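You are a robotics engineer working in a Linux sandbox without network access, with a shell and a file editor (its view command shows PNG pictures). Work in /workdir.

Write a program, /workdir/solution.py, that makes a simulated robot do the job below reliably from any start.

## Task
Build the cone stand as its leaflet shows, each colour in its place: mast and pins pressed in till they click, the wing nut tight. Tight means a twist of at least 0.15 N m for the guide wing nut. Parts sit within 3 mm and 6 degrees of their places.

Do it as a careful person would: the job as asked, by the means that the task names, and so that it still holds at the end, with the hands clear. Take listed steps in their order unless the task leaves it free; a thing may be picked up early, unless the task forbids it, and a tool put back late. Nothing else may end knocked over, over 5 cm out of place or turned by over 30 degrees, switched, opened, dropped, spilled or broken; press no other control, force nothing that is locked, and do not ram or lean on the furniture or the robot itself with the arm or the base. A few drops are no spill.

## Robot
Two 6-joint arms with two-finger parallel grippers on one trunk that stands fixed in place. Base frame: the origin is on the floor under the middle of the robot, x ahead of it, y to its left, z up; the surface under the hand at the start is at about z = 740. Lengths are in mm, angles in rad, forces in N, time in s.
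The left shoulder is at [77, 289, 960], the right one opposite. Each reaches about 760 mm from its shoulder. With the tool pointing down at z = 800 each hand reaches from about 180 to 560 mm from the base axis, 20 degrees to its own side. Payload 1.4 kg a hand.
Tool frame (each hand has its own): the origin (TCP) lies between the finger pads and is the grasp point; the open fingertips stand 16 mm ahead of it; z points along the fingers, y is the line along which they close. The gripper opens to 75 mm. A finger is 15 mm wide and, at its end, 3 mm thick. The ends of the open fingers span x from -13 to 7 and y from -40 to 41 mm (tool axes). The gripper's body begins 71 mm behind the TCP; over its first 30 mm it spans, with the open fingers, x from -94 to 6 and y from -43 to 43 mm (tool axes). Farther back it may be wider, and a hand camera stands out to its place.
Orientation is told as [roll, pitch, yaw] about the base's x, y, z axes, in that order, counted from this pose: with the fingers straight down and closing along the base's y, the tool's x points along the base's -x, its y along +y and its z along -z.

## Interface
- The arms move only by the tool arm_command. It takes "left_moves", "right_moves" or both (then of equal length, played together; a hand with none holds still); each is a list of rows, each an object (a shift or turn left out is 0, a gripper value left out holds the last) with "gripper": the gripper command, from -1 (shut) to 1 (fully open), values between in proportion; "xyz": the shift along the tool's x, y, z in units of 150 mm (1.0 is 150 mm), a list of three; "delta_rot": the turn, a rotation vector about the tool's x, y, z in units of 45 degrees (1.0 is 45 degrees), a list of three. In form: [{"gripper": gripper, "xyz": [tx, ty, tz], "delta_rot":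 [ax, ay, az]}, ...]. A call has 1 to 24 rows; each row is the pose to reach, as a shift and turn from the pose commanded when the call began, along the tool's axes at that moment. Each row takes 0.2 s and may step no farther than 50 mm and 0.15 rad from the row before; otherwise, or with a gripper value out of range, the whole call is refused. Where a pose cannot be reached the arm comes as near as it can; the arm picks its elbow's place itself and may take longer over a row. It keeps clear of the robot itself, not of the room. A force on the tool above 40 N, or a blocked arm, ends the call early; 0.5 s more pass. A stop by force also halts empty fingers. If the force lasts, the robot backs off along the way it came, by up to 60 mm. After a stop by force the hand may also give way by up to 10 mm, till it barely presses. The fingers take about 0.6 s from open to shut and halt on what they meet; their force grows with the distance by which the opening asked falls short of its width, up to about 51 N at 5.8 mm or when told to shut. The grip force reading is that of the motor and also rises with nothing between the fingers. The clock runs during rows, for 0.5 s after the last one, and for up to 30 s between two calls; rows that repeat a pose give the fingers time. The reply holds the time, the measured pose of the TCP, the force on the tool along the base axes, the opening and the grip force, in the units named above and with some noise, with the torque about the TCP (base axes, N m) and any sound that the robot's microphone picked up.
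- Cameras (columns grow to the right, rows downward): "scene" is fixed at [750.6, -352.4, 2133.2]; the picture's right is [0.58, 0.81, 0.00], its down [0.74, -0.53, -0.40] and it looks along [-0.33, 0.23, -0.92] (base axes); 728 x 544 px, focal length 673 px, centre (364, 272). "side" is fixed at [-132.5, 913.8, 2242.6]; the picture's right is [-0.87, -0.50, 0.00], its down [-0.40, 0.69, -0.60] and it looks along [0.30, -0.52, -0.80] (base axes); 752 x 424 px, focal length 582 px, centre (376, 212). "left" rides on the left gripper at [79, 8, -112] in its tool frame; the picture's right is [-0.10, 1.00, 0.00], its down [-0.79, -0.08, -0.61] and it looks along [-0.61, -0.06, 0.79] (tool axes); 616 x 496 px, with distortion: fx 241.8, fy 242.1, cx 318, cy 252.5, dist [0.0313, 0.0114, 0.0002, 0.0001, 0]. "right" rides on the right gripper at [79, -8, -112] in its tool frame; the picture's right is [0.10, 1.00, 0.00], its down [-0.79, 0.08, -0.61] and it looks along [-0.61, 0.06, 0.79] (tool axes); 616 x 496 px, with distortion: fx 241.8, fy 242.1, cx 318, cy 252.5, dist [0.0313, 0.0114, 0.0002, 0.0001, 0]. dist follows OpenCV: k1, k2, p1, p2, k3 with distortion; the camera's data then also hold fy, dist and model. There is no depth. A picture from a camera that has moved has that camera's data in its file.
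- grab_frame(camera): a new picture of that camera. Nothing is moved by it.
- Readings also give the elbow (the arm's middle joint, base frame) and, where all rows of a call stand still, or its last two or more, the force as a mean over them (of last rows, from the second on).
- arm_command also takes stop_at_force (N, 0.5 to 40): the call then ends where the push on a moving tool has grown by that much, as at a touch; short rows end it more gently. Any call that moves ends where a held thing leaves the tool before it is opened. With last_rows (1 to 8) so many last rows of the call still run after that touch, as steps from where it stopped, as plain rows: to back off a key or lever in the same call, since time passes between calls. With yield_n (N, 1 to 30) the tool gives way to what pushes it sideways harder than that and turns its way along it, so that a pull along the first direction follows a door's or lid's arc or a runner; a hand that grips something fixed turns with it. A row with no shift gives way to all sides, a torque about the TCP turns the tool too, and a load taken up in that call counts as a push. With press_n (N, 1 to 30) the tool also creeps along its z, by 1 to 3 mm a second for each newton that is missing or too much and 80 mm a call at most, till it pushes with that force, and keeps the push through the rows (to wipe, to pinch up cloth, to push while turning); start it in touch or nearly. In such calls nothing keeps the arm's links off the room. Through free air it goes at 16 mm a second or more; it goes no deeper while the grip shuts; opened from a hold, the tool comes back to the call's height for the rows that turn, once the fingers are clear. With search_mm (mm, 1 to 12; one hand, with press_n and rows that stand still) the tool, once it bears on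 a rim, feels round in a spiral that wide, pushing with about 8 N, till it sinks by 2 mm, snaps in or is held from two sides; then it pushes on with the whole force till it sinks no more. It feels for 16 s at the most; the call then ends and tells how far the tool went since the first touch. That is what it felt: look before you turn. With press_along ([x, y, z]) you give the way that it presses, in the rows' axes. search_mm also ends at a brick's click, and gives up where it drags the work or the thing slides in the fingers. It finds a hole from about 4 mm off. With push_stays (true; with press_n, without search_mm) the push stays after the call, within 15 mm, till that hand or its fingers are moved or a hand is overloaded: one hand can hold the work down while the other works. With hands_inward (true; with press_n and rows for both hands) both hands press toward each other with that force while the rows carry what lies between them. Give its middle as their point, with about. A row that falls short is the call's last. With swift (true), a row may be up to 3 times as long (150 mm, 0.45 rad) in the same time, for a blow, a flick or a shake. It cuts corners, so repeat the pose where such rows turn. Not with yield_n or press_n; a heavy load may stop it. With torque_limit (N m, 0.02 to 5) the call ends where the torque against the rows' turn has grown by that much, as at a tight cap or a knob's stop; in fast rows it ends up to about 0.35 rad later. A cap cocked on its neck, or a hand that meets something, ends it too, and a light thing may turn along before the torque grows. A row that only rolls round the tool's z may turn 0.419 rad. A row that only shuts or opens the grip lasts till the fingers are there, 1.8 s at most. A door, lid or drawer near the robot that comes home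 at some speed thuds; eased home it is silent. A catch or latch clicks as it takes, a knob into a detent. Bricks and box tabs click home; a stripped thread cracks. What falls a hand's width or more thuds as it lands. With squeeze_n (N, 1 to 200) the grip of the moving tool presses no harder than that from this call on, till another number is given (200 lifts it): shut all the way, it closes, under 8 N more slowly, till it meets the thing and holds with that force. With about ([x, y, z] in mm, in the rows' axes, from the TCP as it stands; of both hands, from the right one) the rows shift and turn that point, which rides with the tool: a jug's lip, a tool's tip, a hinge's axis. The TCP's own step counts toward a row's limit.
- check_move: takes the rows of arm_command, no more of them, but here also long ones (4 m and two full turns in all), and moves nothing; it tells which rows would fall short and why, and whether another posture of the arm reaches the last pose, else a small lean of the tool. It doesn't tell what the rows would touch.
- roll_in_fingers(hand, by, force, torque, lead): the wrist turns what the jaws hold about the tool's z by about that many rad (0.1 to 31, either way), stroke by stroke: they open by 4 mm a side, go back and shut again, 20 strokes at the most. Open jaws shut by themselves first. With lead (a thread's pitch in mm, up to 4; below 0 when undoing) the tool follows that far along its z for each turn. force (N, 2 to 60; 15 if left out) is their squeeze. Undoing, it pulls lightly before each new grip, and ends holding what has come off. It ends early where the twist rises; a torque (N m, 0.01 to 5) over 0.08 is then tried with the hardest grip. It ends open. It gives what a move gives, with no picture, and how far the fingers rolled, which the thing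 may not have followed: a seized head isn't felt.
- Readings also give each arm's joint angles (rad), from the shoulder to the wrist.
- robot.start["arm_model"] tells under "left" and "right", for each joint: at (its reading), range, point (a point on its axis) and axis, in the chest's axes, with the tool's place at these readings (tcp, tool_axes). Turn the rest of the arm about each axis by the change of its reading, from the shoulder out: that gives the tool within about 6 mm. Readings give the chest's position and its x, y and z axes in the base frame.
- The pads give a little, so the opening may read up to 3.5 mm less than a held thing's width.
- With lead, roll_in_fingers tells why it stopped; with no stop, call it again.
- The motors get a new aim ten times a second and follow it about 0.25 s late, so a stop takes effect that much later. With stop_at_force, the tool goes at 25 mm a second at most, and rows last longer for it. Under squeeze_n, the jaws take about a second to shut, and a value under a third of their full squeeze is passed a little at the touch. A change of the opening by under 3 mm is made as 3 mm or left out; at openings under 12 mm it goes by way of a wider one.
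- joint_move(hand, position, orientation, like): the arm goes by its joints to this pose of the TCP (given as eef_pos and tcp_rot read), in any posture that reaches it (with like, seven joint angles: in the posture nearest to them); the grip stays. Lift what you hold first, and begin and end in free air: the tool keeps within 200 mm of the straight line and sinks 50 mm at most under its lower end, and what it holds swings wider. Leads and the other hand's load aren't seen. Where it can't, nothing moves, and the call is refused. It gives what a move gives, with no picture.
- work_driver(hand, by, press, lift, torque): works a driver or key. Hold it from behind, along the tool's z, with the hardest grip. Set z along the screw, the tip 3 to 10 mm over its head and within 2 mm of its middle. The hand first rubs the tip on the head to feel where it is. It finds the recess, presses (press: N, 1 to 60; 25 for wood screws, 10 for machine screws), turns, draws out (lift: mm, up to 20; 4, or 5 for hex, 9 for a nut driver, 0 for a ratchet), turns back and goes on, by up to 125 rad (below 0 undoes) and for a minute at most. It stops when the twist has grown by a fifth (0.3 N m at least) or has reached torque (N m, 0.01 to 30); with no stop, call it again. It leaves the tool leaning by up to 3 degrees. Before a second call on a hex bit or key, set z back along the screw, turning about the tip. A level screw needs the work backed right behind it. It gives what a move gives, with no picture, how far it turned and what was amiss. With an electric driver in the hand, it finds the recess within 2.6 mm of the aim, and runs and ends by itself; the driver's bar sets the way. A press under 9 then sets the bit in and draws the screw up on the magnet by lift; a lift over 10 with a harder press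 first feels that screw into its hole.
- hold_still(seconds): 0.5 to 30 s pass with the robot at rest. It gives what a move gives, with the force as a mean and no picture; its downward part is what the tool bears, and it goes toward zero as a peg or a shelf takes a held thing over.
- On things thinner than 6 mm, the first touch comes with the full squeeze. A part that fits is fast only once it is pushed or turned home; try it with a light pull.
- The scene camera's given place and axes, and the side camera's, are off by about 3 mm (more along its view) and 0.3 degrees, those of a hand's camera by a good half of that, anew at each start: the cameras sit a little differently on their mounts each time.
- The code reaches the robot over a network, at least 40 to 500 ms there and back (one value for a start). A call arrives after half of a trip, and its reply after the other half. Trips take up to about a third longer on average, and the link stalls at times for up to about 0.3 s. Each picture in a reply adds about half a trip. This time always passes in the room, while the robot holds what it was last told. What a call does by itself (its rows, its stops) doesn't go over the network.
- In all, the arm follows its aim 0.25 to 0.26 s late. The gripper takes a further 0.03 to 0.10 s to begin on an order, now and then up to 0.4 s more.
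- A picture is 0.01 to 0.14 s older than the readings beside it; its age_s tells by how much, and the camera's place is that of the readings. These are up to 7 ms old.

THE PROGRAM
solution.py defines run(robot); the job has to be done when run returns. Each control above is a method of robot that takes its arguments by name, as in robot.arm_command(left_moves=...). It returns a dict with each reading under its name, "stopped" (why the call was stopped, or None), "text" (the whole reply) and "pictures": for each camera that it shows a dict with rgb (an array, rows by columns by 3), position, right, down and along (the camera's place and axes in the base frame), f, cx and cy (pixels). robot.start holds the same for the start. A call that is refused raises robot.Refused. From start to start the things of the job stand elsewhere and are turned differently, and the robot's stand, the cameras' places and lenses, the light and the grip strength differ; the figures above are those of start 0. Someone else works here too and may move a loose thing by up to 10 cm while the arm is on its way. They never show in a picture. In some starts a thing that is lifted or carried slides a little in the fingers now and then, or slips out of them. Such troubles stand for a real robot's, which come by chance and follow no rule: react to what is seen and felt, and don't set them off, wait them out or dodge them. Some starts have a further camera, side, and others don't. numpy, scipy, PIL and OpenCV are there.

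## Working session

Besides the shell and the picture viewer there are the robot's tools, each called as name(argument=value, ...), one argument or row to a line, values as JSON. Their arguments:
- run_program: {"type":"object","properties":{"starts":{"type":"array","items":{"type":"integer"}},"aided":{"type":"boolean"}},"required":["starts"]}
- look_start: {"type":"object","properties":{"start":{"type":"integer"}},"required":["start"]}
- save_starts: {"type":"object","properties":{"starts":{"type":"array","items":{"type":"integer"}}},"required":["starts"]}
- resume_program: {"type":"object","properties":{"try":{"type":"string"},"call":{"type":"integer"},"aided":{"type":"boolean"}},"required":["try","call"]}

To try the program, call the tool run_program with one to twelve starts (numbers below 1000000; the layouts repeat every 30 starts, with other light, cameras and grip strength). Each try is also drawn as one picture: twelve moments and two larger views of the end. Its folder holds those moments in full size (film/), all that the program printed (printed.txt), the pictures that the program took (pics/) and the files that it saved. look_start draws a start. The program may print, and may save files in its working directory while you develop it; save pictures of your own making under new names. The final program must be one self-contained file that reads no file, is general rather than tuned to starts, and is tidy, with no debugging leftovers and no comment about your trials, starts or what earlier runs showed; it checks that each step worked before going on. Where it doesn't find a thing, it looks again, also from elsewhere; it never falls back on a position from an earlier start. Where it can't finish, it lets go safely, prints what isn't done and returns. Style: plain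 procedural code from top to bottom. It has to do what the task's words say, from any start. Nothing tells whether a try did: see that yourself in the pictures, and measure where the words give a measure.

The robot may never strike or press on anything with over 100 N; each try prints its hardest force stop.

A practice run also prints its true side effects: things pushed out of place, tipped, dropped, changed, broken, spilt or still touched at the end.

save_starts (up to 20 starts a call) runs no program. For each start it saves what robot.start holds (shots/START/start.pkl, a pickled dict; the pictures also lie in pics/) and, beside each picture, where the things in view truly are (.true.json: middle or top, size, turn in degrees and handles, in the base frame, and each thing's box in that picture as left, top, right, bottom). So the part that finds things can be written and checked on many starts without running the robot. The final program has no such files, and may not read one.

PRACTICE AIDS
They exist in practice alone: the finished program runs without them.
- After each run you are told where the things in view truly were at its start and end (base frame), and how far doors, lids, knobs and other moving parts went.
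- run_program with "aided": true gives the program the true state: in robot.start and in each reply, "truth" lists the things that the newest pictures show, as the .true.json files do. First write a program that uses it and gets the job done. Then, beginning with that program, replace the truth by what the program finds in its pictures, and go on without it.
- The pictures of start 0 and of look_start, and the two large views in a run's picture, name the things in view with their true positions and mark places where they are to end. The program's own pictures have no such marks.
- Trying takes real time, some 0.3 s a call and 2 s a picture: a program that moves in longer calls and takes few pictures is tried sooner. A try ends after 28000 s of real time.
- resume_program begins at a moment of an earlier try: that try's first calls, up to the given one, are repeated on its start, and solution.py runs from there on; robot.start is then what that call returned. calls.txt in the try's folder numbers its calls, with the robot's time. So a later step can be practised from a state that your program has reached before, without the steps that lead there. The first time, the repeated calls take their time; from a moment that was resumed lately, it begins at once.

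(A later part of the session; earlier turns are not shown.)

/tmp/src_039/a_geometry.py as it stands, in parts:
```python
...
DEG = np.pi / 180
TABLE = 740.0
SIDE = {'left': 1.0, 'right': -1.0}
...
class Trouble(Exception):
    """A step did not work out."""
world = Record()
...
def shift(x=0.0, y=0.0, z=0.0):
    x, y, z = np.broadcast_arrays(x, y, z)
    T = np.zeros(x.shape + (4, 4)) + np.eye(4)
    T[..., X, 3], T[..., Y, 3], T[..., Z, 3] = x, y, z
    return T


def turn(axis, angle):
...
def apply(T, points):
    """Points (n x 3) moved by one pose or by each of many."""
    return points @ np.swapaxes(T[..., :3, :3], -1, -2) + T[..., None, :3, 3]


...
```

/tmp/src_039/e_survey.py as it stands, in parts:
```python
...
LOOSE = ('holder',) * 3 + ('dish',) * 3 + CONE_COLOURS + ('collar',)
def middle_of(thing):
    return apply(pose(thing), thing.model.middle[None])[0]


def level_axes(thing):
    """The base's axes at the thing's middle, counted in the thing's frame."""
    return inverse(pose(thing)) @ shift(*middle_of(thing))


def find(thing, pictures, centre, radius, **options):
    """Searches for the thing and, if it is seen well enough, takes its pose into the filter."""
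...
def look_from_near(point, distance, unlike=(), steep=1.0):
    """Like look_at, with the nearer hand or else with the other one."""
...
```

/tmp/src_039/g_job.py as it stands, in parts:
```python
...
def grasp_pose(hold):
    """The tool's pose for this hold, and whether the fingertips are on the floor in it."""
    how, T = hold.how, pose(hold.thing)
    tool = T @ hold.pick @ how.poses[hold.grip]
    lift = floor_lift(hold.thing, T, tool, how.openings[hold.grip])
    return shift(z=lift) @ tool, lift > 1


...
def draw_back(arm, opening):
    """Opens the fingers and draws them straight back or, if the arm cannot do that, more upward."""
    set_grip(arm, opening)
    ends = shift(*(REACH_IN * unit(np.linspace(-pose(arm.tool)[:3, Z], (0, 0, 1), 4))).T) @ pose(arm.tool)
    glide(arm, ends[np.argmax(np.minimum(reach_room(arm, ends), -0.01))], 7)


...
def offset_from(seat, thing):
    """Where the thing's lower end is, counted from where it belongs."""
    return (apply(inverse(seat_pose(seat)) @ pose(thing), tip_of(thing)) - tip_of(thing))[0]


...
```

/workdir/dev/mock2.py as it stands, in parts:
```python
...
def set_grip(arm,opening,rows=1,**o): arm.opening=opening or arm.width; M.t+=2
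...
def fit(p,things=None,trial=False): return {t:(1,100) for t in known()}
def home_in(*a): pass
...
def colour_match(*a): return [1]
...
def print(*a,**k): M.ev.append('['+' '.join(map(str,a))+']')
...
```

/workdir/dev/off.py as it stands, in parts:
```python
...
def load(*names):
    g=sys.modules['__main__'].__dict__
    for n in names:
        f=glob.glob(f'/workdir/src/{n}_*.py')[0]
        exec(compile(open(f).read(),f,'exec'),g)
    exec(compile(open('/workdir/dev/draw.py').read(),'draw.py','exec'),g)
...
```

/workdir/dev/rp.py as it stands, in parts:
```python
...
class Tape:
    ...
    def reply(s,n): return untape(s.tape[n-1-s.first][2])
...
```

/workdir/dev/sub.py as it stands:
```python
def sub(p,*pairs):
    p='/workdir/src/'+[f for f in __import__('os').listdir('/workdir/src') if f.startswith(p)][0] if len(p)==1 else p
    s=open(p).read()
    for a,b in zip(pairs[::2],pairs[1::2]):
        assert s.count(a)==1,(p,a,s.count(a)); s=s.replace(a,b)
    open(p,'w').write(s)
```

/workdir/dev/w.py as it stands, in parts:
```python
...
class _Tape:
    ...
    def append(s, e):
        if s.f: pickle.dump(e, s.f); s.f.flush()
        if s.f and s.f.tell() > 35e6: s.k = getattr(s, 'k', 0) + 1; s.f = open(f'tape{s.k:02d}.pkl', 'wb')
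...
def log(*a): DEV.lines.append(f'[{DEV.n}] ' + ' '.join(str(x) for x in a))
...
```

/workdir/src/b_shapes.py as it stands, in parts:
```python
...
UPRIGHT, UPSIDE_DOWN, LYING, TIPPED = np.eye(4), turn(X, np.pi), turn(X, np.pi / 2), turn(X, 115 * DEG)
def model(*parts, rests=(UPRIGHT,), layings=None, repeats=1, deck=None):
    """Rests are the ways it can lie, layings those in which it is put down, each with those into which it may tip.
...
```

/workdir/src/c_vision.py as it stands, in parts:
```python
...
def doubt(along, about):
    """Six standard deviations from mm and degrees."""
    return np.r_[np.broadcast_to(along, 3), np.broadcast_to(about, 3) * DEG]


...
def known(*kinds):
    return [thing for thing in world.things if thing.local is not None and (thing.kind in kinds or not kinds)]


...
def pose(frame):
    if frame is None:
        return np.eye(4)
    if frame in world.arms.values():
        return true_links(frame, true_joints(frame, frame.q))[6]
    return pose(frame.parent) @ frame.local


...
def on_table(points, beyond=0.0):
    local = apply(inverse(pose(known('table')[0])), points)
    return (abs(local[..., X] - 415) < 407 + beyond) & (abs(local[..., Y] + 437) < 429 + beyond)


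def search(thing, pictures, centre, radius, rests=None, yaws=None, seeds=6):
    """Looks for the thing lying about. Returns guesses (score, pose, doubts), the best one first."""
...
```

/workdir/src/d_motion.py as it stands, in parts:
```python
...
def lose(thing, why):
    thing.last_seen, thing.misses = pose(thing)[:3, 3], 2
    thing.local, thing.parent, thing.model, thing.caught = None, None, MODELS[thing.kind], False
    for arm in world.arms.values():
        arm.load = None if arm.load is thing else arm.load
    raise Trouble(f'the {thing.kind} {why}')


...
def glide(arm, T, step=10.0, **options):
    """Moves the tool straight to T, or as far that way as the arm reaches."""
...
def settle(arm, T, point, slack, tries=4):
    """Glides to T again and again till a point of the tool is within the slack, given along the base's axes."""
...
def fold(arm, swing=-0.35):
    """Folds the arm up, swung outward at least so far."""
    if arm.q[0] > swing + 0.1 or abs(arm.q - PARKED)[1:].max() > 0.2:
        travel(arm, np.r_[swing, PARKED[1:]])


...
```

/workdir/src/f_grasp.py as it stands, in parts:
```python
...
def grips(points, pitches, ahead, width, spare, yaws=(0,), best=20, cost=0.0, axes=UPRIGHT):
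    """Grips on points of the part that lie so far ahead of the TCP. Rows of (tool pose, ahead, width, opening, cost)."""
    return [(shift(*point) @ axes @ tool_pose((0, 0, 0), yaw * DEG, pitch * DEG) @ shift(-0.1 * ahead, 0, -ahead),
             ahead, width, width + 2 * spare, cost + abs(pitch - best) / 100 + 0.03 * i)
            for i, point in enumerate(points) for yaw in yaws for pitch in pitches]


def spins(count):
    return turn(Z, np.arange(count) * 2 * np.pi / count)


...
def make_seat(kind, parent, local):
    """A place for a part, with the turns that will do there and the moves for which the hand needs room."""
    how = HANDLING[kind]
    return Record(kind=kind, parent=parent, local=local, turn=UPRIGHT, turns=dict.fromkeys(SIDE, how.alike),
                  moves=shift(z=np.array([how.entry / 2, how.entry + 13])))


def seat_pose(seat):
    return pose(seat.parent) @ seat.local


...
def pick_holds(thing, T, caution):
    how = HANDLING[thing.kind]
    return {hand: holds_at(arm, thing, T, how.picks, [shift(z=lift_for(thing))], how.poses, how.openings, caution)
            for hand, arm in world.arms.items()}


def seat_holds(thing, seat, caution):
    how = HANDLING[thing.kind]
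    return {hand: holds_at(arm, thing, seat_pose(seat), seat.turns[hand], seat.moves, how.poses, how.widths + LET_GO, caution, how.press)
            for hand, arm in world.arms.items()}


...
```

```bash
cd /workdir && sed -n 377,636p src/c_vision.py
```

```text
def in_lots(function, poses):
    """Keeps the arrays small."""
    return np.concatenate([function(lot) for lot in np.array_split(poses, 1 + len(poses) // 300)])


def colour_match(picture, shape, poses, blur=0, most=60):
    """For each pose, from -1 to 1, whether the shape's faces have their colours. Chrome that mirrors the floor looks like it."""
    views = inverse(picture.pose) @ poses
    eyes = inverse(views)[:, None, :3, 3]
    total, weight = 0, 1e-6
    for colour, spots in shape.paint.items():
        spots = spots[::1 + len(spots) // most]
        sight = unit(eyes - spots[:, :3])
        facing = np.sum(sight * spots[:, 3:], -1)
        rising = np.sum((2 * facing[..., None] * spots[:, 3:] - sight) * poses[:, None, Z, :3], -1)
        facing = np.clip(facing, 0, 0.6) * (np.clip(0.5 + 3 * rising, -0.3, 1) if colour == 'chrome' else 1)
        points = apply(views, spots[:, :3])
        pixels = project(picture, points)
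        counts = facing * in_sight(picture, points, pixels) * ~read_at(picture.taken, pixels)
        total = total + np.sum(counts * (2 * read_at(likeness(picture, colour, blur), pixels) - 1), 1)
        weight = weight + abs(facing).sum(1)
    return total / weight


def edge_match(picture, shape, poses, blur=0):
    """For each pose, up to 1, whether the shape's edges are there."""
    views = inverse(picture.pose) @ poses
    samples, facing = outline(shape, inverse(views)[:, :3, 3], 1 + len(shape.edges) // 160)
    points = apply(views, samples[..., :3])
    pixels = project(picture, points)
    along = project(picture, apply(views, samples[..., :3] + samples[..., 3:])) - pixels
    length = np.linalg.norm(along, axis=-1) + 1e-6
    edge = read_at(grain(picture, blur), pixels)
    agrees = (edge[..., 0] * (along[..., 1] ** 2 - along[..., 0] ** 2) - 2 * edge[..., 1] * along[..., 0] * along[..., 1])
    weight = facing * np.sqrt(length)
    counts = weight * in_sight(picture, points, pixels) * ~read_at(picture.taken, pixels)
    return np.sum(counts * np.clip(agrees / length ** 2, -0.3, 1), 1) / (weight.sum(1) + 1e-6)


def mark_taken(picture, things):
    """Marks the pixels that these things account for. A deck stays free but for its edges."""
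    taken = np.zeros(picture.depth.shape, np.uint8)
    for thing in things:
        view = inverse(picture.pose) @ pose(thing)
        if thing.model.deck:
            samples, facing = outline(thing.model, inverse(view)[:3, 3])
            ends = apply(view, samples[facing, None, :3] + samples[facing, None, 3:] * np.array([[-0.5], [0.5]]))
            cv2.polylines(taken, project(picture, ends[ends[:, 0, Z] > 20]).round().astype(np.int32), False, 1, 2)
        for _, corners in thing.model.solids[bool(thing.model.deck):]:
            points = apply(view, corners + 8 * (thing.kind in ROUGH) * np.sign(corners - corners.mean(0)))
            if points[:, Z].min() > 20:
                hull = cv2.convexHull(project(picture, points).round().astype(np.int32))
                cv2.fillConvexPoly(taken, hull, 1)
                cv2.polylines(taken, [hull], True, 1, 2)
    picture.taken = taken > 0


def blur_for(picture, place, spread):
    """The blur that suits a search with this spread in mm."""
    pixels = spread * picture.lens.f[0] / np.linalg.norm(place - picture.pose[:3, 3])
    return (0, 1, 2, 4, 8)[np.searchsorted((1.2, 2.5, 5, 10), pixels)]


def match(pictures, shape, poses, spread=0.0):
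    scores = 0
    for picture in pictures:
        blur = blur_for(picture, poses[0, :3, 3], spread)
        scores += in_lots(lambda lot: 0.5 * colour_match(picture, shape, lot, blur // 2) + edge_match(picture, shape, lot, blur), poses)
    return scores / len(pictures)


def climb(score, spread, rounds=6, count=120):
    """The step, drawn ever more narrowly from this spread (a matrix), that scores best."""
    best = np.zeros(len(spread))
    for scale in np.geomspace(1, 0.06, rounds):
        steps = best + scale * world.random.normal(size=(count, spread.shape[1])) @ spread.T
        steps[0] = best
        scores = score(steps, scale)
        order = np.argsort(-scores)
        best = steps[order[:1 if scale < 0.07 else 4]].mean(0)
    return best, scores[order[0]]


def root(cov):
    values, vectors = np.linalg.eigh(cov)
    return vectors * np.sqrt(np.maximum(values, 0))


def nudge(rows, step):
    """Corrects the filter's values, not its doubts, so that these rows make that step."""
    correct(world.cov @ rows.T @ np.linalg.lstsq(rows @ world.cov @ rows.T, step, rcond=1e-12)[0])


def aim_roughly(picture):
    """Finds the pose of a camera that may be off by many pixels."""
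    rows = sway(picture.camera)
    spread = root(rows @ world.cov @ rows.T)
    angle = np.linalg.norm(spread[3:5]) + np.linalg.norm(spread[:2]) / 400
    if angle * picture.lens.f[0] < 5:
        return
    mark_taken(picture, ())
    marks = [(thing, inverse(picture.pose) @ pose(thing)) for thing in known()
             if thing.kind not in ('table', 'pin', 'washer', 'nut') and thing.model.paint]

    def score(steps, scale):
        cameras = picture.pose @ inverse(step_pose(steps))
        return sum(match([picture], thing.model, cameras @ view, 0.6 * scale * angle * np.linalg.norm(view[:3, 3]))
                   for thing, view in marks)

    nudge(rows, climb(score, spread, rounds=7, count=200)[0])
    picture.pose = pose(picture.camera)


def home_in(thing, pictures, sigmas, about=np.eye(4)):
    """If the thing matches the pictures clearly better close by, moves it there and loosens its pose. Returns the best match."""
    start = pose(thing) @ about
    for picture in pictures:
        mark_taken(picture, ())
    reach = np.linalg.norm(sigmas[:3]) + 0.5 * np.linalg.norm(sigmas[3:]) * thing.model.radius

    def score(steps, scale):
        return (match(pictures, thing.model, start @ step_pose(steps) @ inverse(about), 0.4 * reach * scale)
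                - 0.004 * np.sum(np.square(steps / (sigmas + 1e-9)), 1))

    step, best = climb(score, np.diag(sigmas), rounds=8)
    gain = best - score(np.zeros((1, 6)), 0.06)[0]
    log('  home', thing.kind, '%.2f gain %.2f' % (best, gain), step / doubt(1, 1))
    if gain > 0.08:
        thing.local = thing.local @ about @ step_pose(step) @ inverse(about)
        loosen(thing, 0.6 * sigmas, about)
    return best


def edge_peaks(picture, pixels, normals, reach):
    """Offsets and strengths of the three clearest edges along each normal."""
    steps = np.arange(-2 * reach - 4, 2 * reach + 5) * 0.5
    profile = 0
    for aside in (-1, 0, 1):
        at = (pixels[:, None] + steps[:, None] * normals[:, None] + aside * normals[:, None, ::-1] * (-1, 1)).astype(np.float32)
        profile = profile + cv2.remap(picture.rgb, at[..., 0], at[..., 1], cv2.INTER_CUBIC, borderMode=cv2.BORDER_REPLICATE) / 3
    taps = np.arange(-3, 4) * 0.5
    kernel = taps * np.exp(-taps ** 2 / 0.845)
    slope = np.linalg.norm(cv2.filter2D(profile, -1, (kernel / (kernel @ taps))[None].astype(np.float32)), axis=2)[:, 3:-3]
    before, here, after = slope[:, :-2], slope[:, 1:-1], slope[:, 2:]
    peaks = np.where((here > before) & (here >= after), here, 0)
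    offsets = steps[4:-4] + 0.25 * (before - after) / np.minimum(before - 2 * here + after, -1e-6)
    order = np.argsort(-peaks, 1)[:, :3]
    return np.take_along_axis(offsets, order, 1), np.take_along_axis(peaks, order, 1)


def trace(sight):
    """Pixels, normals and weights of a sight's samples, and how they move with the thing's pose."""
    view = sight.view @ step_pose(sight.step)
    points = sight.samples[:, :3]
    seen = apply(view, points)
    pixels = project(sight.picture, seen)
    along = project(sight.picture, apply(view, points + sight.samples[:, 3:])) - pixels
    normals = unit(along[:, ::-1] * (1, -1))
    moves = np.stack([np.sum((project(sight.picture, seen + 0.01 * axis) - pixels) * normals, 1) / 0.01
                      for axis in view[:3, :3].T], 1)
    sight.pixels, sight.normals, sight.weights = pixels, normals, np.minimum(np.linalg.norm(along, axis=1) / 2, 1)
    sight.moves = np.hstack([moves, np.cross(points, moves)])


def sights_of(picture, things):
    """The edges that the picture should show, thing by thing."""
    eye = picture.pose[:3, 3]
    marks = [(thing, pose(thing), sway(thing), np.eye(4)) for thing in things]
    arm = world.arms.get(picture.name)
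    if arm and not arm.load and arm.opening > 20:
        marks += [(tip, pose(arm.tool), sway(arm.tool), tip.local) for tip in arm.fingers]
    sights = []
    for thing, T, rows, inner in marks:
        view = inverse(picture.pose) @ T
        samples, facing = outline(thing.model, inverse(view @ inner)[:3, 3])
        samples = np.hstack([apply(inner, samples[:, :3]), samples[:, 3:] @ inner[:3, :3].T])
        if thing.kind != 'finger':
            seen = apply(view, samples[:, :3])
            facing &= in_sight(picture, seen, project(picture, seen)) & (abs(apply(T, samples[:, :3])[:, Z] - TABLE + 14) > 15.3)
        if facing.sum() >= 8:
            sights.append(Record(picture=picture, thing=thing, view=view, samples=samples[facing], step=np.zeros(6),
                                 rows=rows - carry_over(view) @ sway(picture.camera), points=apply(T, samples[facing, :3])))
    if not sights:
        return []
    points = np.vstack([sight.points for sight in sights])
    covered = np.any([hidden_by(thing, eye, points, 0.4) for thing in known()], 0)
    for sight, lost in zip(sights, np.split(covered, np.cumsum([len(sight.points) for sight in sights]))):
        sight.samples = sight.samples[~lost]
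    return [sight for sight in sights if len(sight.samples) >= 8]


def sight_floor(sight):
    """The doubt that stays however many samples agree, since light and blur shift whole edges."""
    centre = sight.samples[:, :3].mean(0)
    ray = centre - inverse(sight.view)[:3, 3]
    distance = np.linalg.norm(ray)
    spread = sight.pixels - sight.pixels.mean(0)
    size, width = np.sqrt(np.mean(spread ** 2)) + 1, np.mean(abs(np.sum(spread * sight.normals, 1))) + 1
    axes = shift(*centre)
    axes[:3, :3] = np.linalg.svd(ray[None])[2][::-1].T
    axes[:3, X] *= np.linalg.det(axes[:3, :3])
    across = distance / sight.picture.lens.f[0]
    floor = carry_over(inverse(axes)) * 0.2 * np.array([across, across, distance / width, 2 / size, 2 / size, 0.7 / size])
    return floor @ floor.T


def fit(pictures, things=None, trial=False):
    """Fits the filter to pictures of one moment, unless it is a trial. Returns for each thing how well and how much it was seen."""
    things = known() if things is None else things
    sights = [sight for picture in pictures for sight in sights_of(picture, [t for t in things if t.kind not in ROUGH])]
    if not sights:
        return {}
    rows = np.vstack([sight.rows for sight in sights])
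    prior = rows @ world.cov @ rows.T
    for i, sight in enumerate(sights):
        sight.block = slice(6 * i, 6 * i + 6)
        trace(sight)
        prior[sight.block, sight.block] += sight_floor(sight)
        sight.spread = np.sqrt(np.sum(sight.moves @ prior[sight.block, sight.block] * sight.moves, 1)).clip(0.5, 5)
        sight.trusted = True
    scales = [scale for scale in (1, 0.6, 0.35, 0.2) if scale * max(sight.spread.max() for sight in sights) > 0.8] + [0, 0]
    for last, scale in enumerate(scales, 1 - len(scales)):
        for sight in sights:
            trace(sight)
            sight.kernel = np.maximum(scale * sight.spread, 0.55)[:, None]
            offsets, strengths = edge_peaks(sight.picture, sight.pixels, sight.normals, int(2 * sight.kernel.max() + 1.5))
            sight.offsets = offsets + (sight.moves @ sight.step)[:, None]
            sight.merits = np.clip((strengths - 3) / 10, 0, 1) * strengths / np.maximum(strengths[:, :1], 1e-6)
        for _ in range(3):
            certainty, pull = np.zeros(prior.shape), np.zeros(len(prior))
            for sight in sights:
                odds = sight.merits * np.exp(-0.5 * ((sight.offsets - (sight.moves @ sight.step)[:, None]) / sight.kernel) ** 2)
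                odds /= odds.sum(1, keepdims=True) + 0.1
                sight.quality = odds.sum(1) @ sight.weights / (sight.weights.sum() + 1e-6)
                sight.trusted &= last < 0 or sight.quality > 0.33
                weights = sight.trusted * 0.3 * sight.weights / sight.kernel[:, 0] ** 2
                certainty[sight.block, sight.block] = sight.moves.T @ (sight.moves * (weights * odds.sum(1))[:, None])
                pull[sight.block] = sight.moves.T @ (weights * np.sum(odds * sight.offsets, 1))
            system = np.eye(len(prior)) + certainty @ prior
            lever = np.linalg.solve(system, pull)
            for sight in sights:
                sight.step = prior[sight.block] @ lever
    if not trial:
        gain = world.cov @ rows.T
        correct(gain @ lever)
        world.cov -= gain @ np.linalg.solve(system, certainty) @ gain.T
        world.cov = (world.cov + world.cov.T) / 2
    verdicts = {}
    for picture in pictures:
        picture.pose, picture.sights = pose(picture.camera), [sight for sight in sights if sight.picture is picture]
    for sight in sights:
        good, amount = verdicts.get(sight.thing, (0, 0))
        verdicts[sight.thing] = (good + sight.quality * sight.weights.sum(), amount + sight.weights.sum())
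    return {thing: (good / (amount + 1e-6), amount) for thing, (good, amount) in verdicts.items()}


ROUGH = ('table', 'leaflet', 'neighbours', 'trunk')


# ---------------------------------------------------------------- searching
```

```bash
cd /workdir && cat dev/sub.py && sed -n 141,216p src/c_vision.py && cat dev/job.py && cat dev/x41.py | head -20
```

```text
def sub(p,*pairs):
    p='/workdir/src/'+[f for f in __import__('os').listdir('/workdir/src') if f.startswith(p)][0] if len(p)==1 else p
    s=open(p).read()
    for a,b in zip(pairs[::2],pairs[1::2]):
        assert s.count(a)==1,(p,a,s.count(a)); s=s.replace(a,b)
    open(p,'w').write(s)
def note_joints(arm, q):
    """Takes in a reading of the joints. What is known of the arm's lesser errors fades as it moves."""
    moved_by = q - arm.q
    arm.slack = np.clip(arm.slack + moved_by / PLAY, -1, 1)
    kept = np.exp(-np.linalg.norm(moved_by) / 0.6 - np.minimum(abs(moved_by) / (0.5 * DEG), 1) * 0.1)
    rest = slice(arm.slot.stop - 6, arm.slot.stop)
    arm.errors[3] *= kept
    world.cov[rest] *= kept[:, None]
    world.cov[:, rest] *= kept
    world.cov[rest, rest] += np.diag((1 - kept ** 2) * ARM_DOUBT[3] ** 2)
    arm.q, arm.lead = q, arm.lead - moved_by


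def note(reply):
    """Takes in the readings of a reply."""
    for hand, arm in world.arms.items():
        T = shift(*np.subtract(reply[hand + '_eef_pos'], SHOULDER[hand]))
        T[:3, :3] = Rotation.from_euler('xyz', reply[hand + '_tcp_rot']).as_matrix() @ turn(Y, np.pi)[:3, :3]
        q = solve_joints(hand, T)
        note_joints(arm, np.delete(reply[hand + '_joint angles'], 2) if np.isnan(q).any() else q)
        arm.opening = float(reply[hand + '_width'])
        arm.force = np.array(reply[hand + '_ft_force'], float)
        arm.moment = np.array(reply[hand + '_moment'], float)
        for side, tip in zip((1, -1), arm.fingers):
            tip.local = shift(y=side * arm.opening / 2) @ np.diag([1.0, side, 1, 1])
    return reply


def given_pose(data):
    u, _, v = np.linalg.svd(np.array([data['right'], data['down'], data['along']]).T)
    T = shift(*data['position'])
    T[:3, :3] = u @ v
    return T


def set_up(robot):
    world.__dict__.update(robot=robot, cov=np.zeros((0, 0)), frames=[], things=[], arms={}, cameras={},
                          random=np.random.default_rng(0), variety=0.0, shyness=0.0, clicks=0, slip=None)
    for hand in SIDE:
        arm = Record(hand=hand, q=np.delete(robot.start[hand + '_joint angles'], 2), slack=np.zeros(6),
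                     lead=np.zeros(6), droop=np.zeros(6), errors=ARM_GUESS.copy(), slot=reserve(ARM_DOUBT.ravel()),
                     load=None, grip_point=np.zeros(3))
        arm.shoulder = add_frame(shift(*SHOULDER[hand]) @ turn(Y, -0.9 * DEG), doubt((10, 6, 3), (0.3, 0.5, 0.3)))
        arm.tool = add_frame(shift(-1.1, 0, 2.1), doubt(0.7, (0.2, 0.3, 0.4)), arm)
        arm.fingers = [Record(model=MODELS['finger'], kind='finger') for _ in range(2)]
        world.arms[hand] = arm
    note(robot.start)
    for name, data in robot.start['pictures'].items():
        if name in SIDE:
            arm = world.arms[name]
            mount = inverse(links(name, arm.q, shift(*SHOULDER[name]))[6]) @ given_pose(data)
            world.cameras[name] = add_frame(inverse(arm.tool.local) @ mount, doubt((1.5, 1.5, 3), 0.2), arm.tool, gain=None, mount=mount)
            assume(arm.tool, None, links(name, arm.q, shift(*SHOULDER[name]))[6], doubt((5, 6, 5), 90))
        else:
            world.cameras[name] = add_frame(given_pose(data), doubt(3.0, 0.25), gain=None)
    add_thing('trunk', np.eye(4))


# ---------------------------------------------------------------- pictures

TABLE_RGB = np.array([92.0, 108.0, 133.0])
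COLOURS = {  # mean and spread of log(red / green), log(blue / green) and log brightness
    'table': ((-0.15, 0.2, 4.68), (0.03, 0.04, 0.35)),
    'base': ((-0.065, -0.02, 4.8), (0.03, 0.04, 0.45)),
    'wood': ((0.16, -0.28, 4.7), (0.045, 0.08, 0.4)),
    'cream': ((-0.01, -0.08, 5.2), (0.03, 0.045, 0.35)),
    'paper': ((-0.02, 0.02, 5.1), (0.03, 0.04, 0.4)),
    'red': ((1.0, 0.09, 4.33), (0.25, 0.12, 0.5)),
    'green': ((-0.6, -0.32, 4.5), (0.17, 0.1, 0.5)),
    'gold': ((0.25, -0.72, 4.45), (0.08, 0.2, 0.5)),
    'blue': ((-0.27, 0.53, 4.15), (0.1, 0.11, 0.5)),
    'white': ((-0.04, 0.03, 4.9), (0.03, 0.035, 0.45)),
    'black': ((-0.04, 0.08, 3.8), (0.06, 0.09, 0.3)),
    'brass': ((0.22, -0.7, 4.3), (0.08, 0.18, 0.7)),
}

_do,_set_up,_survey=do,set_up,survey
def do(*s):
    DEV.k+=1
    if DEV.k<=len(world.done): return world.done[DEV.k-1]
    log('STEP',s[1]); r=_do(*s); world.done.append(r); checkpoint('done '+s[1]); return r
def set_up(robot):
    if not hasattr(world,'base'): _set_up(robot)
def survey():
    if not hasattr(world,'done'): _survey(); world.done=[]; checkpoint('survey')
def body(robot):
    DEV.k=0; DEV.cap=1500; real_run(robot)
def body(robot):
    set_up(robot); DEV.cap=3000; out=[]; R=world.random
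    for hand in ('right','left'):
        arm=world.arms[hand]; S=shift(*SHOULDER[hand]); count=0
        while count<(400 if hand=='right' else 100):
            y=R.uniform(-470,-130)
            goal=tool_pose((R.uniform(170,270),-SIDE[hand]*y,R.uniform(750,870)),R.uniform(-3.14,3.14),R.uniform(-30,50)*DEG)@turn(X,R.normal()*0.1)
            tools=shift(x=np.arange(69,-1,-3.))@goal
            q=solve_joints(hand,inverse(S)@tools)
            if joint_room(q).min()<0.03: continue
            balls=hand_balls(hand,47); c=apply(tools,balls[:,:3]); fr=links(hand,q,S)
            tg=gaps_to(*known('trunk'),c,balls[:,3]).min(1)
            own=np.concatenate([apply(fr[0],COLUMN),apply(fr[1],LINK_BALLS[1][:,:3])],1)
            og=(np.linalg.norm(c[:,:,None]-own[:,None],axis=3).min(2)-balls[:,3]).min(1)-62
            if tg[0]<25 or og[0]<20 or og[-1]>-5 or tg[np.argmax(og<-5)]<12: continue
            count+=1
            try: rep=robot.check_move(**{hand+'_moves':rows_for(arm,q)})
            except robot.Refused as e: rep={'text':'REFUSED '+str(e)}
            out.append((hand,q,rep['text'] if isinstance(rep,dict) else rep))
    pickle.dump(out,open('guard.pkl','wb')); print(out[0][2]); print(out[1][2])
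```

```bash
cd /workdir && cat dev/w.py && cat dev/mk.py
```

```text
# ================================================================ development wrapper
import pickle, io, zlib, base64, time, traceback, os
np.set_printoptions(precision=2, suppress=True, linewidth=200)
class _P(pickle.Pickler):
    def persistent_id(s, o):
        if o is Record: return 'Record'
        if o is world.robot: return 'robot'
        if isinstance(o, Record):
            for k, m in MODELS.items():
                if o is m: return 'M' + k
    def reducer_override(s, o):
        return (Record, (), o.__dict__) if isinstance(o, Record) else NotImplemented
class _U(pickle.Unpickler):
    def persistent_load(s, i): return Record if i == 'Record' else s.robot if i == 'robot' else MODELS[i[1:]]
def dump_world():
    b = io.BytesIO(); _P(b).dump(world.__dict__); return zlib.compress(b.getvalue(), 1)
def load_world(data, robot):
    u = _U(io.BytesIO(zlib.decompress(data))); u.robot = robot; world.__dict__.clear(); world.__dict__.update(u.load())
class _Tape:
    f = None
    def append(s, e):
        if s.f: pickle.dump(e, s.f); s.f.flush()
        if s.f and s.f.tell() > 35e6: s.k = getattr(s, 'k', 0) + 1; s.f = open(f'tape{s.k:02d}.pkl', 'wb')
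DEV = Record(n=0, lines=[], tape=_Tape(), shots=True, truth=None, t0=time.process_time(), last=None, w0=time.time())
def log(*a): DEV.lines.append(f'[{DEV.n}] ' + ' '.join(str(x) for x in a))
def checkpoint(name=''):
    open(f'ck_{DEV.n:04d}.bin', 'wb').write(dump_world()); log('CHECKPOINT', name, 'cpu %.0f wall %.0f' % (time.process_time() - DEV.t0, time.time() - DEV.w0), 'MB', __import__('resource').getrusage(0).ru_maxrss // 1024); flush()
def flush():
    open('log.txt', 'w').write('\n'.join(DEV.lines) + '\n')
class Spy:
    def __init__(s, r): s.r, s.start, s.Refused = r, r.start, r.Refused
    def __getattr__(s, name):
        def call(**k):
            DEV.n += 1
            if DEV.n > getattr(DEV, 'cap', 1150): raise RuntimeError('call cap')
            try: rep = getattr(s.r, name)(**k)
            except s.Refused as e:
                log('REFUSED', name, e); DEV.tape.append((name, k, str(e))); raise
            DEV.truth = rep.get('truth', DEV.truth)
            DEV.tape.append((name, k, {a: ({c: {**p, 'rgb': cv2.imencode('.png', p['rgb'], [cv2.IMWRITE_PNG_COMPRESSION, 1])[1]} for c, p in v.items()} if a == 'pictures' else v) for a, v in rep.items()}))
            if name != 'grab_frame' and 'left_eef_pos' in rep:
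                DEV.last = rep
                for h in SIDE:
                    if h + '_moves' in k or k.get('hand') == h:
                        extra = [l for l in rep['text'].split('\n') if not l.startswith(('left_', 'right_', 'chest', 't:', 'left joints', 'right joints', 'stops so far'))]
                        log('   ', h[0], len(k.get(h + '_moves', ())), {a: (np.round(v, 2).tolist() if a != 'hand' else v) for a, v in k.items() if not a.endswith('_moves')} or '', 't', rep['t'], rep[h + '_eef_pos'], 'F', rep[h + '_ft_force'], 'M', rep[h + '_moment'], 'w', rep[h + '_width'], rep[h + '_finger_force'], *extra)
            return rep
        return call
_fit = fit
def fit(pictures, things=None, trial=False):
    v = _fit(pictures, things, trial)
    for p in pictures:
        if DEV.shots and not trial: cv2.imwrite(f'o{DEV.n:04d}_{p.name}.jpg', drawn(p, 1.5), [cv2.IMWRITE_JPEG_QUALITY, 85])
        if not getattr(DEV, 'keep', 0): p.sights = []
    if trial: return v
    log('  fit', '+'.join(p.name for p in pictures), ' '.join(f'{t.kind[:4]}:{q:.2f}/{a:.0f}' for t, (q, a) in v.items() if t.kind != 'finger' and (q < 0.55 or things is not None or t is getattr(world, 'work', None))))
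    return v
def dev_main(robot, body, saved=None):
    spy = Spy(robot); DEV.tape.f = open('tape.pkl', 'wb'); DEV.tape.append((robot.start, saved, []))
    try:
        if saved:
            DEV.n = saved[0]; load_world(base64.b64decode(saved[1]), spy)
        body(spy)
    except Exception:
        tb = traceback.format_exc(); print(tb[-700:]); log(tb)
    try: checkpoint('end')
    except Exception: flush()
def list_things():
    for t in world.things: log(t.kind, None if t.local is None else show(pose(t)), sig(t, world.base) if t.local is not None else '')
"""mk.py experiment.py [checkpoint.bin] -> solution.py"""
import sys,glob,base64,re
src=''.join(open(f).read() for f in sorted(glob.glob('/workdir/src/[a-z]_*.py')))
src=src.replace('\ndef run(robot)','\ndef real_run(robot)')
out=src+'\n\n'+open('/workdir/dev/draw.py').read()+open('/workdir/dev/w.py').read()+'\n'+open(sys.argv[1]).read()
saved=None
if len(sys.argv)>2: saved=(int(re.search(r'ck_(\d+)',sys.argv[2]).group(1)),base64.b64encode(open(sys.argv[2],'rb').read()).decode())
out+=f'\nSAVED={saved!r}\n'+"def run(robot): dev_main(robot, body, SAVED) if robot.start['t']>1 or 'gather' not in globals() else dev_main(robot, gather)\n"
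open('/workdir/solution.py','w').write(out); compile(out,'s','exec')
```

```bash
cd /workdir && cat > /tmp/e1.py <<'EOF'
import sys; sys.path.insert(0,'/workdir/dev')
from sub import sub
sub('c',"on_table(places, 15 * (pictures[-1].name != 'scene'))","on_table(places, 30 * (pictures[-1].name != 'scene'))",
"""        arm.force = np.array(reply[hand + '_ft_force'], float)
""","""        arm.squeezes = arm.squeezes[-1], reply[hand + '_finger_force']
        arm.force = np.array(reply[hand + '_ft_force'], float)
""",
"load=None, grip_point=np.zeros(3))","load=None, grip_point=np.zeros(3), squeezes=(0, 0))")
sub('d',"""    if arm.load and arm.opening < 0.4 * arm.width:
""","""    if arm.load and (arm.opening < 0.4 * arm.width or arm.load.kind == 'pad' and max(arm.squeezes) < 0.4):
""",
"""        glide(arm, T, 5)
    return False
""","""        if glide(arm, T, 5)['stopped']:
            break
    return False
""")
sub('e','''def look_closely(thing, unlike=()):
    """Fits the thing's pose to a close picture from aslant. Returns that picture if the thing shows well in it."""
    picture = look_from_near(middle_of(thing), max(135, 2 * thing.model.radius), unlike, steep=0.8)
''','''def good_distance(thing):
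    return np.clip(95 + 2 * thing.model.radius, 135, 270)


def look_closely(thing, unlike=()):
    """Fits the thing's pose to a close picture from aslant. Returns that picture if the thing shows well in it."""
    picture = look_from_near(middle_of(thing), good_distance(thing), unlike, steep=0.8)
''',
"""    above = look_from_near(point, max(150, 2 * thing.model.radius + 15, 2.2 * radius))
""","""    above = look_from_near(point, max(good_distance(thing) + 15, 2.2 * radius), steep=0.85 if thing.model.middle[Z] > 20 else 1)
""",
"""    spots = []
    for _, T, _ in search(thing, scene""","""    if thing.kind in LOOSE and find(thing, scene, *area, seeds=12) and look_closely(thing):
        return True
    thing.local, spots = None, []
    for _, T, _ in search(thing, scene""",
"""    sweep = np.array([(x, y, TABLE) for x in range(240, 700, 150) for y in range(-525, 530, 150)])
    sweep = sweep[on_table(sweep)]
""","""    sweep = apply(pose(*known('table')), np.array([(x, -y, 0) for x in range(70, 521, 150) for y in range(62, 813, 150)]))
""")
sub('f',"""STEEP = range(-30, 66, 5)
""","""STEEP = range(-30, 66, 5)
ALL_ROUND = [*range(-120, -30, 10), *range(-30, 96, 5), 100, 110, 120]
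""",
"grips([(0, 0, 92)], range(-30, 96, 5), 2, 47, 12)","grips([(0, 0, 92)], ALL_ROUND, 2, 47, 12)",
"""range(45, 96, 5), 7, 10, 9, best=60), spins(4), 200, 45, 35,
""","""[-90, -70, *range(45, 96, 5)], 7, 10, 9, best=60), spins(4), 200, 45, 35,
""",
"range(-30, 91, 5), 3, 5.8, 10)","ALL_ROUND, 3, 5.8, 10)",
"range(-30, 121, 5), 5, 36.6, 10)","ALL_ROUND, 5, 36.6, 10)",
"""[pitch], 11, 18, 7)],
                       spins(24), 15, 15, 9,""","""[pitch], 10.2, 18, 7)],
                       spins(24), 7, 15, 9,""")
sub('b',"""rests=(UPRIGHT, turn(X, 95.7 * DEG)), repeats=0)""","""rests=rests, layings=[[rest] for rest in rests], repeats=0)""",
"""def spool(colour):
""","""def spool(colour):
    rests = UPRIGHT, turn(X, 95.7 * DEG)
""",
"""rests=(UPRIGHT, turn(X, 97 * DEG), UPSIDE_DOWN), repeats=0)""","""rests=(UPRIGHT, turn(X, 97 * DEG), UPSIDE_DOWN), layings=[[UPRIGHT], [turn(X, 97 * DEG)]], repeats=0)""")
sub('g','''def close_on(hold):
''','''def shows_nearby(thing, picture):
    """Whether a thing whose edges are not quite where they should be is there after all."""
    home_in(thing, [picture], doubt((2, 2, 0.5), (1, 1, 200 / thing.model.radius)), level_axes(thing))
    quality, amount = fit([picture], [thing]).get(thing, (0, 0))
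    return amount > 8 and quality + 0.25 * max(colour_match(picture, thing.model, pose(thing)[None])[0], 0) > 0.5


def give_up_on(arm, thing, why):
    """Takes the hand away while the thing's place is still roughly known."""
    fold(arm)
    lose(thing, why)


def close_on(hold):
''',
"""        if thing not in seen and not thing.built:
            lose(thing, 'is not where it was')
""","""        if thing not in seen and not thing.built and not shows_nearby(thing, picture):
            give_up_on(arm, thing, 'is not where it was')
""",
"""    settle(arm, grasp_pose(hold)[0], np.zeros(3), np.array([1.8, 1.8, how.leeway]))
""","""    settle(arm, grasp_pose(hold)[0], np.zeros(3), np.array([1.8, 1.8, how.leeway]), int(8 / how.leeway))
    if np.linalg.norm((pose(arm.tool) - grasp_pose(hold)[0])[:3, 3]) > 6:
        draw_back(arm, opening)
        raise Trouble(f'the hand does not get to the {thing.kind}')
""",
"""    set_grip(arm, how.pinch, squeeze_n=how.squeeze)
""","""    if how.pinch:
        set_grip(arm, arm.width + 2)
    set_grip(arm, how.pinch, squeeze_n=how.squeeze)
""",
"""        lose(thing, 'was missed by the fingers')
""","""        give_up_on(arm, thing, 'was missed by the fingers')
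""",
"if quality > 0.53 and amount > 20 and np.linalg.norm(offset_from(seat, thing)) < 5:","if quality > 0.53 and amount > 20 and np.linalg.norm(offset_from(seat, thing)) < 5 and (clicked or colours[-1] > -0.8):")
sub('i',"""        except Trouble as trouble:
            print(f'{kind}: {trouble}')""","""        except (Trouble, ValueError) as trouble:
            print(f'{kind}: {trouble}')""",
"""    except Trouble as trouble:
        print(f'Not done""","""    except (Trouble, ValueError) as trouble:
        print(f'Not done""",
"""        except Trouble as trouble:
            print(f'The {arm.hand}""","""        except (Trouble, ValueError) as trouble:
            print(f'The {arm.hand}""",
"log('TROUBLE', trouble)","log('TROUBLE', trouble, __import__('traceback').format_exc()[-900:] if isinstance(trouble, ValueError) else '')")
EOF
python3 /tmp/e1.py && grep -n "squeeze_n\|close_on\|grasp(" src/h_nut.py; cat dev/mock2.py | head -70; cat dev/par.sh
```

```text
92:        set_grip(arm, 0, squeeze_n=squeeze)
101:    set_grip(arm, 0, squeeze_n=200)
159:    close_on(hold)
"""kinematic mock of the whole job on surveyed worlds: mock2.py ck.bin ..."""
import sys; sys.path.insert(0,'/workdir/dev'); import rp, time, traceback
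DEV.shots=False
M=Record(t=0,ev=[],worst=40)
def checkpoint(name=''): pass
def play(arm,joints,opening=None,touching=False,**o):
    if opening is not None: arm.opening=opening
    if not arm.load and len(joints)<30:
        g=hand_gaps(arm,true_links(arm,joints[-1:])[6]@arm.tool.local,arm.opening).min()
        if g<-1.5: M.ev.append('gap%.0f'%g)
    arm.q=readings_for(arm,joints[-1]); M.t+=0.2*len(joints)+0.9; return {'stopped':None,'text':''}
def push(arm,force,drop=0): world.clicks+=force>15; M.t+=1.5; return {'stopped':None,'text':''}
def set_grip(arm,opening,rows=1,**o): arm.opening=opening or arm.width; M.t+=2
def photograph(*n): M.t+=1; return [Record()]
def review(p): return set(known())
def fit(p,things=None,trial=False): return {t:(1,100) for t in known()}
def home_in(*a): pass
def aim_roughly(p): pass
def match_ends(*a): pass
def mark_taken(*a): pass
def colour_match(*a): return [1]
def examine(thing,point,radius):
    M.ev.append('STOP')
    if not look_from_near(point,150): M.ev.append('nolook')
    return True
def hunt(thing,everywhere): return False
def guide_skew(p): return 0
def screw_on(seat):
    nut=next(x for x in world.things if x.kind=='nut'); put(nut,seat.local,np.zeros(6),seat.parent)
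    a,p,y=plan_strokes(nut,seat); M.ev.append('strokes%d'%len(y)); straighten(seat); return nut
def check_mast(m): pass
def find_load(*a): pass
_pick=pick_up
def pick_up(hold): M.ev.append(f'{hold.thing.kind[:3]}:{hold.arm.hand[0]}{hold.grip}/{hold.cost:.1f}' if os.environ.get('V') or hold.cost>1.8 or hold.thing.kind=='mast' else ''); _pick(hold)
import builtins
def print(*a,**k): M.ev.append('['+' '.join(map(str,a))+']')
_do=do
def do(*s):
    try: return _do(*s)
    except Trouble as e:
        print('FAIL',e); th=next(x for x in world.things if x.kind==s[1] and not x.built); put(th,shift(*s[3:]),np.zeros(6),s[2]); th.built=True
        for a in world.arms.values(): a.load=None
        return th
for path in sys.argv[1:]:
    ck0(path); world.variety=0; world.clicks=0; world.slip=None; world.shyness=0; M.ev=[]; M.t=0; t0=time.time()
    for x in world.things: x.last_seen=None; x.perch=None; x.misses=0; x.caught=False
    for a in world.arms.values(): a.grip_point=np.zeros(3); a.droop=np.zeros(6)
    build()
    builtins.print(path.split('/')[-2],'cpu %.0f robot %.0f'%(time.time()-t0,M.t),' '.join(e for i,e in enumerate(M.ev) if e and e not in M.ev[max(0,i-1):i]),flush=True)
#!/bin/bash
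# par.sh script file... : two at a time
s=$1; shift; export OMP_NUM_THREADS=1; printf '%s\n' "$@" | xargs -P2 -n1 python3 $s 2>&1 | cut -c1-600
```

```bash
cd /workdir && cat > /tmp/e2.py <<'EOF'
import sys; sys.path.insert(0,'/workdir/dev')
from sub import sub
sub('g','''    fold(arm)
    lose(thing, why)
''','''    try:
        fold(arm)
    finally:
        lose(thing, why)
''')
EOF
python3 /tmp/e2.py; for d in runs/039_*; do grep -m1 "CHECKPOINT survey" $d/log.txt | sed "s|^\[\([0-9]*\)\].*|\1|" | xargs -I{} printf "$PWD/$d/ck_%04d.bin\n" {}; done > /tmp/cks.txt; wc -l /tmp/cks.txt; time dev/par.sh dev/mock2.py $(cat /tmp/cks.txt)
```

```text
12 /tmp/cks.txt
039_start102 cpu 14 robot 881 mas:r62/2.3 strokes19
039_start101 cpu 28 robot 932 [mast: no way to take the mast to its place] [FAIL the mast is not in its place] STOP gui:l49/2.5 gap-2 strokes19
039_start103 cpu 22 robot 958 mas:l9/1.5 STOP strokes19
039_start106 cpu 20 robot 904 mas:l32/1.8 strokes19
039_start105 cpu 29 robot 935 [mast: no way to take the mast to its place] [FAIL the mast is not in its place] gui:l87/2.3 STOP gap-2 was:r1/2.4 strokes19
039_start111 cpu 17 robot 903 mas:r50/1.8 strokes19
039_start109 cpu 21 robot 929 mas:l9/1.4 strokes19
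039_start117 cpu 31 robot 865 [mast: no way to take the mast to its place] [FAIL the mast is not in its place] gui:r89/2.3 was:r0/2.4 strokes19
039_start114 cpu 54 robot 1112 mas:l24/1.6 STOP col:r12/3.2 STOP STOP STOP gap-2 strokes19
039_start119 cpu 26 robot 874 mas:r57/1.4 [dish: no way to take the dish to its place] [FAIL the dish is not in its place] strokes19
039_start94 cpu 17 robot 902 mas:r44/2.2 dis:r17/2.3 strokes19
039_start99 cpu 23 robot 968 mas:l50/1.3 STOP gui:r15/2.0 strokes19
real	2m40.566s
user	4m57.141s
sys	0m1.768s
```

```bash
cd /workdir && cat dev/tune.py | head -60; python3 - <<'EOF'
import json,glob
f=sorted(glob.glob('/workdir/shots/0/pics/*scene*.true.json'))[0]
d=json.load(open(f)); 
for t in (d['things'] if isinstance(d,dict) else d):
    if 'cone' in t['name'] or 'holder' in t['name']: print(t)
EOF
```

```text
import sys; sys.path.insert(0,'/workdir/dev'); import rp, glob
DEV.shots=False
kind=sys.argv[1]
def holder(p): r0,r1,z1,r2,h=p; return model(cone(0,r0,z1,r1,'green',bore=3.4,rims=(-1,)),cone(z1,r1,50,r2,'green',bore=3.4,rims=(1,)),round_hole(h,50),round_hole(h,0,-1))
def spool2(p,c): z0,r0,z1,r1,r2,h=p; return model(cone(z0,r0,z1,r1,c,bore=16),cone(z1,r2+.3,115,r2,'cream',bore=13,rims=(1,)),round_hole(h,115),bulk(cone(0,27,10,27,'cream')))
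def dish(p): R,zr,r,h=p; return model(round_hole(R,zr),cone(4,r,16,r,'cream',bore=3.2,rims=(1,)),round_hole(h,16),bulk(cone(0,36,4,39,'cream')))
make,p0,kinds={'holder':(lambda p,k:holder(p),[22.2,16.6,46,14,3.4],['holder']),'spool':(spool2,[10,31.3,107,21.6,14.7,12.3],['gold','blue']),'dish':(lambda p,k:dish(p),[43,9,8.7,3.2],['dish'])}[kind]
data=[]
for run in sorted(glob.glob('/workdir/runs/029_start*')):
    cks=sorted(glob.glob(run+'/ck_*'))
    if len(cks)<4: continue
    for n in range(6,40):
        t=ck(cks[0])
        try:
            if t.tape[n-1][0]!='grab_frame' or t.tape[n-1][1]['camera']=='scene': continue
        except IndexError: break
        p=t.picture(n)
        ths=[x for x in known(*kinds) if np.linalg.norm(middle_of(x)-p.pose[:3,3])<(200 if kind=='holder' else 270)]
        if not ths: continue
        fit([p],[x for x in known() if x not in ths])
        p.maps={}; p.tints=None; p.sights=None
        for x in ths: loosen(x,doubt((1,1,.3),.3))
        if fit([p],ths,trial=True): data.append((dict(world.__dict__),p,ths))
print(len(data))
def score(p):
    ms={k:make(p,k) for k in kinds}; g=a=0
    for w,pic,ths in data:
        world.__dict__.update(w)
        for x in ths: x.model=ms[x.kind]
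        for t,(q,n) in fit([pic],ths,trial=True).items():
            if t.kind!='finger': g+=q*n; a+=n
    return g/a
p=np.array(p0,float); best=score(p); print(p,best)
for step in (1,.5,.25,.12):
  for _ in range(2):
    for i in range(len(p)):
        for s in (1,-1):
            while True:
                q=p.copy(); q[i]+=s*step*(2 if p[i]>44 or (kind=='spool' and i==0) else 1); v=score(q)
                if v<=best: break
                p,best=q,v
  print(p,best,flush=True)
{'name': 'cone dish', 'centre': [235.0, 117.0, 748.0], 'size': [86.0, 86.0, 16.0], 'yaw': 106.0, 'tilt': 0, 'foot_top_z': [740.0, 756.0], 'box': [381, 222, 416, 255]}
{'name': 'cone holder', 'centre': [568.0, -363.0, 765.0], 'size': [44.0, 44.0, 50.0], 'yaw': -36.0, 'tilt': 0, 'foot_top_z': [740.0, 790.0], 'box': [295, 476, 317, 500]}
{'name': 'topstitch cone', 'centre': [370.0, 242.0, 798.0], 'size': [62.0, 59.0, 115.0], 'yaw': -61.0, 'tilt': 0, 'foot_top_z': [740.0, 855.0], 'box': [466, 225, 496, 266]}
{'name': 'cone dish', 'centre': [352.0, 139.0, 748.0], 'size': [86.0, 86.0, 16.0], 'yaw': -178.0, 'tilt': 0, 'foot_top_z': [740.0, 756.0], 'box': [419, 254, 458, 289]}
{'name': 'cone holder', 'centre': [205.0, -298.0, 773.0], 'size': [44.0, 44.0, 50.0], 'yaw': -157.0, 'tilt': 0, 'foot_top_z': [748.0, 798.0], 'box': [226, 313, 248, 338]}
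{'name': 'topstitch cone', 'centre': [570.0, 265.0, 798.0], 'size': [62.0, 59.0, 115.0], 'yaw': -121.0, 'tilt': 0, 'foot_top_z': [740.0, 855.0], 'box': [532, 290, 567, 328]}
{'name': 'cone dish', 'centre': [471.0, 130.0, 748.0], 'size': [86.0, 86.0, 16.0], 'yaw': 180.0, 'tilt': 0, 'foot_top_z': [740.0, 756.0], 'box': [449, 295, 488, 332]}
{'name': 'cone holder', 'centre': [201.0, -472.0, 773.0], 'size': [44.0, 44.0, 50.0], 'yaw': 108.0, 'tilt': 0, 'foot_top_z': [748.0, 798.0], 'box': [153, 358, 178, 382]}
{'name': 'topstitch cone', 'centre': [231.0, 228.0, 798.0], 'size': [62.0, 59.0, 115.0], 'yaw': 128.0, 'tilt': 0, 'foot_top_z': [740.0, 855.0]}
```

```bash
cd /workdir && cat > /tmp/t1.py <<'EOF'
import sys; sys.path.insert(0,'/workdir/dev'); import rp
for path in open('/tmp/cks.txt').read().split():
    ck0(path); world.variety=0; world.shyness=0
    m=known('mast')[0]; seat=make_seat('mast',world.base,shift(75,0,11))
    r=[]
    for c in (1,0):
        there=seat_holds(m,seat,c); here=pick_holds(m,pose(m),c)
        r.append({h:(int(np.isfinite(here[h].costs).sum()),int(np.isfinite(there[h].costs).sum()),int(np.isfinite(here[h].costs+there[h].costs).sum())) for h in SIDE})
    print(path.split('/')[-2],pose(m)[:3,2].round(2),pose(m)[:3,3].round(),seat_pose(seat)[:3,3].round(),r)
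EOF
OMP_NUM_THREADS=1 python3 /tmp/t1.py; grep -h "ENDS\|PLAN mast" runs/039_start101/log.txt runs/039_start105/log.txt runs/039_start117/log.txt
```

```text
039_start101 [-0.04 -1.   -0.  ] [211. 185. 757.] [473.  82. 751.] [{'left': (0, 34, 0), 'right': (0, 32, 0)}, {'left': (0, 39, 0), 'right': (0, 36, 0)}]
039_start102 [ 0.01 -1.    0.  ] [349.  27. 757.] [ 622. -107.  751.] [{'left': (17, 23, 6), 'right': (24, 32, 15)}, {'left': (18, 25, 9), 'right': (33, 41, 26)}]
039_start103 [ 0.02 -1.    0.  ] [301.  61. 757.] [574. -47. 751.] [{'left': (28, 35, 22), 'right': (14, 30, 4)}, {'left': (28, 40, 25), 'right': (19, 39, 12)}]
039_start105 [ 0.07 -1.    0.  ] [189.  -8. 757.] [ 478. -109.  751.] [{'left': (0, 35, 0), 'right': (0, 29, 0)}, {'left': (0, 41, 0), 'right': (0, 35, 0)}]
039_start106 [ 0.02 -1.    0.  ] [225. 215. 757.] [527.  61. 751.] [{'left': (17, 35, 11), 'right': (6, 34, 0)}, {'left': (32, 39, 25), 'right': (7, 40, 0)}]
039_start109 [ 0.01 -1.    0.  ] [252.  63. 757.] [532. -66. 751.] [{'left': (20, 35, 15), 'right': (10, 32, 4)}, {'left': (21, 41, 18), 'right': (13, 37, 7)}]
039_start111 [0.1  0.99 0.  ] [283. -31. 757.] [579. 121. 751.] [{'left': (38, 31, 26), 'right': (20, 29, 12)}, {'left': (45, 39, 35), 'right': (20, 35, 17)}]
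039_start114 [ 0.05 -1.    0.  ] [234.   6. 757.] [ 539. -107.  751.] [{'left': (10, 38, 7), 'right': (26, 30, 18)}, {'left': (16, 39, 13), 'right': (36, 38, 28)}]
039_start117 [-0.19  0.98  0.  ] [ 221. -191.  757.] [ 479. -102.  751.] [{'left': (0, 34, 0), 'right': (0, 29, 0)}, {'left': (0, 40, 0), 'right': (0, 36, 0)}]
039_start119 [-0.15  0.99  0.  ] [ 309. -213.  757.] [ 571. -124.  751.] [{'left': (10, 31, 0), 'right': (42, 33, 30)}, {'left': (10, 35, 0), 'right': (46, 37, 34)}]
039_start94 [0.05 1.   0.  ] [ 338. -250.  757.] [ 622. -135.  751.] [{'left': (7, 15, 0), 'right': (42, 30, 26)}, {'left': (8, 17, 0), 'right': (48, 33, 31)}]
039_start99 [-0.02 -1.   -0.  ] [262. 105. 757.] [540.  23. 751.] [{'left': (26, 33, 19), 'right': (8, 35, 0)}, {'left': (35, 39, 31), 'right': (8, 39, 0)}]
[24] ENDS 0.33@0 0.13@0
[24] PLAN mast left 7 2.5 [208.3  98.2 763.5] [-163.8   -9.6   85.3]
[31] ENDS 0.40@0 0.21@-68
[31] PLAN mast left 54 2.6 [ 202.1 -156.6  764.3] [-163.9    5.    95.7]
[26] ENDS 0.20@57 0.29@-63
[32] ENDS 0.31@42 0.26@68
[39] ENDS 0.41@0 0.25@0
[39] PLAN mast left 53 2.3 [ 207.3 -106.7  764. ] [-164.    -0.2  101.3]
```

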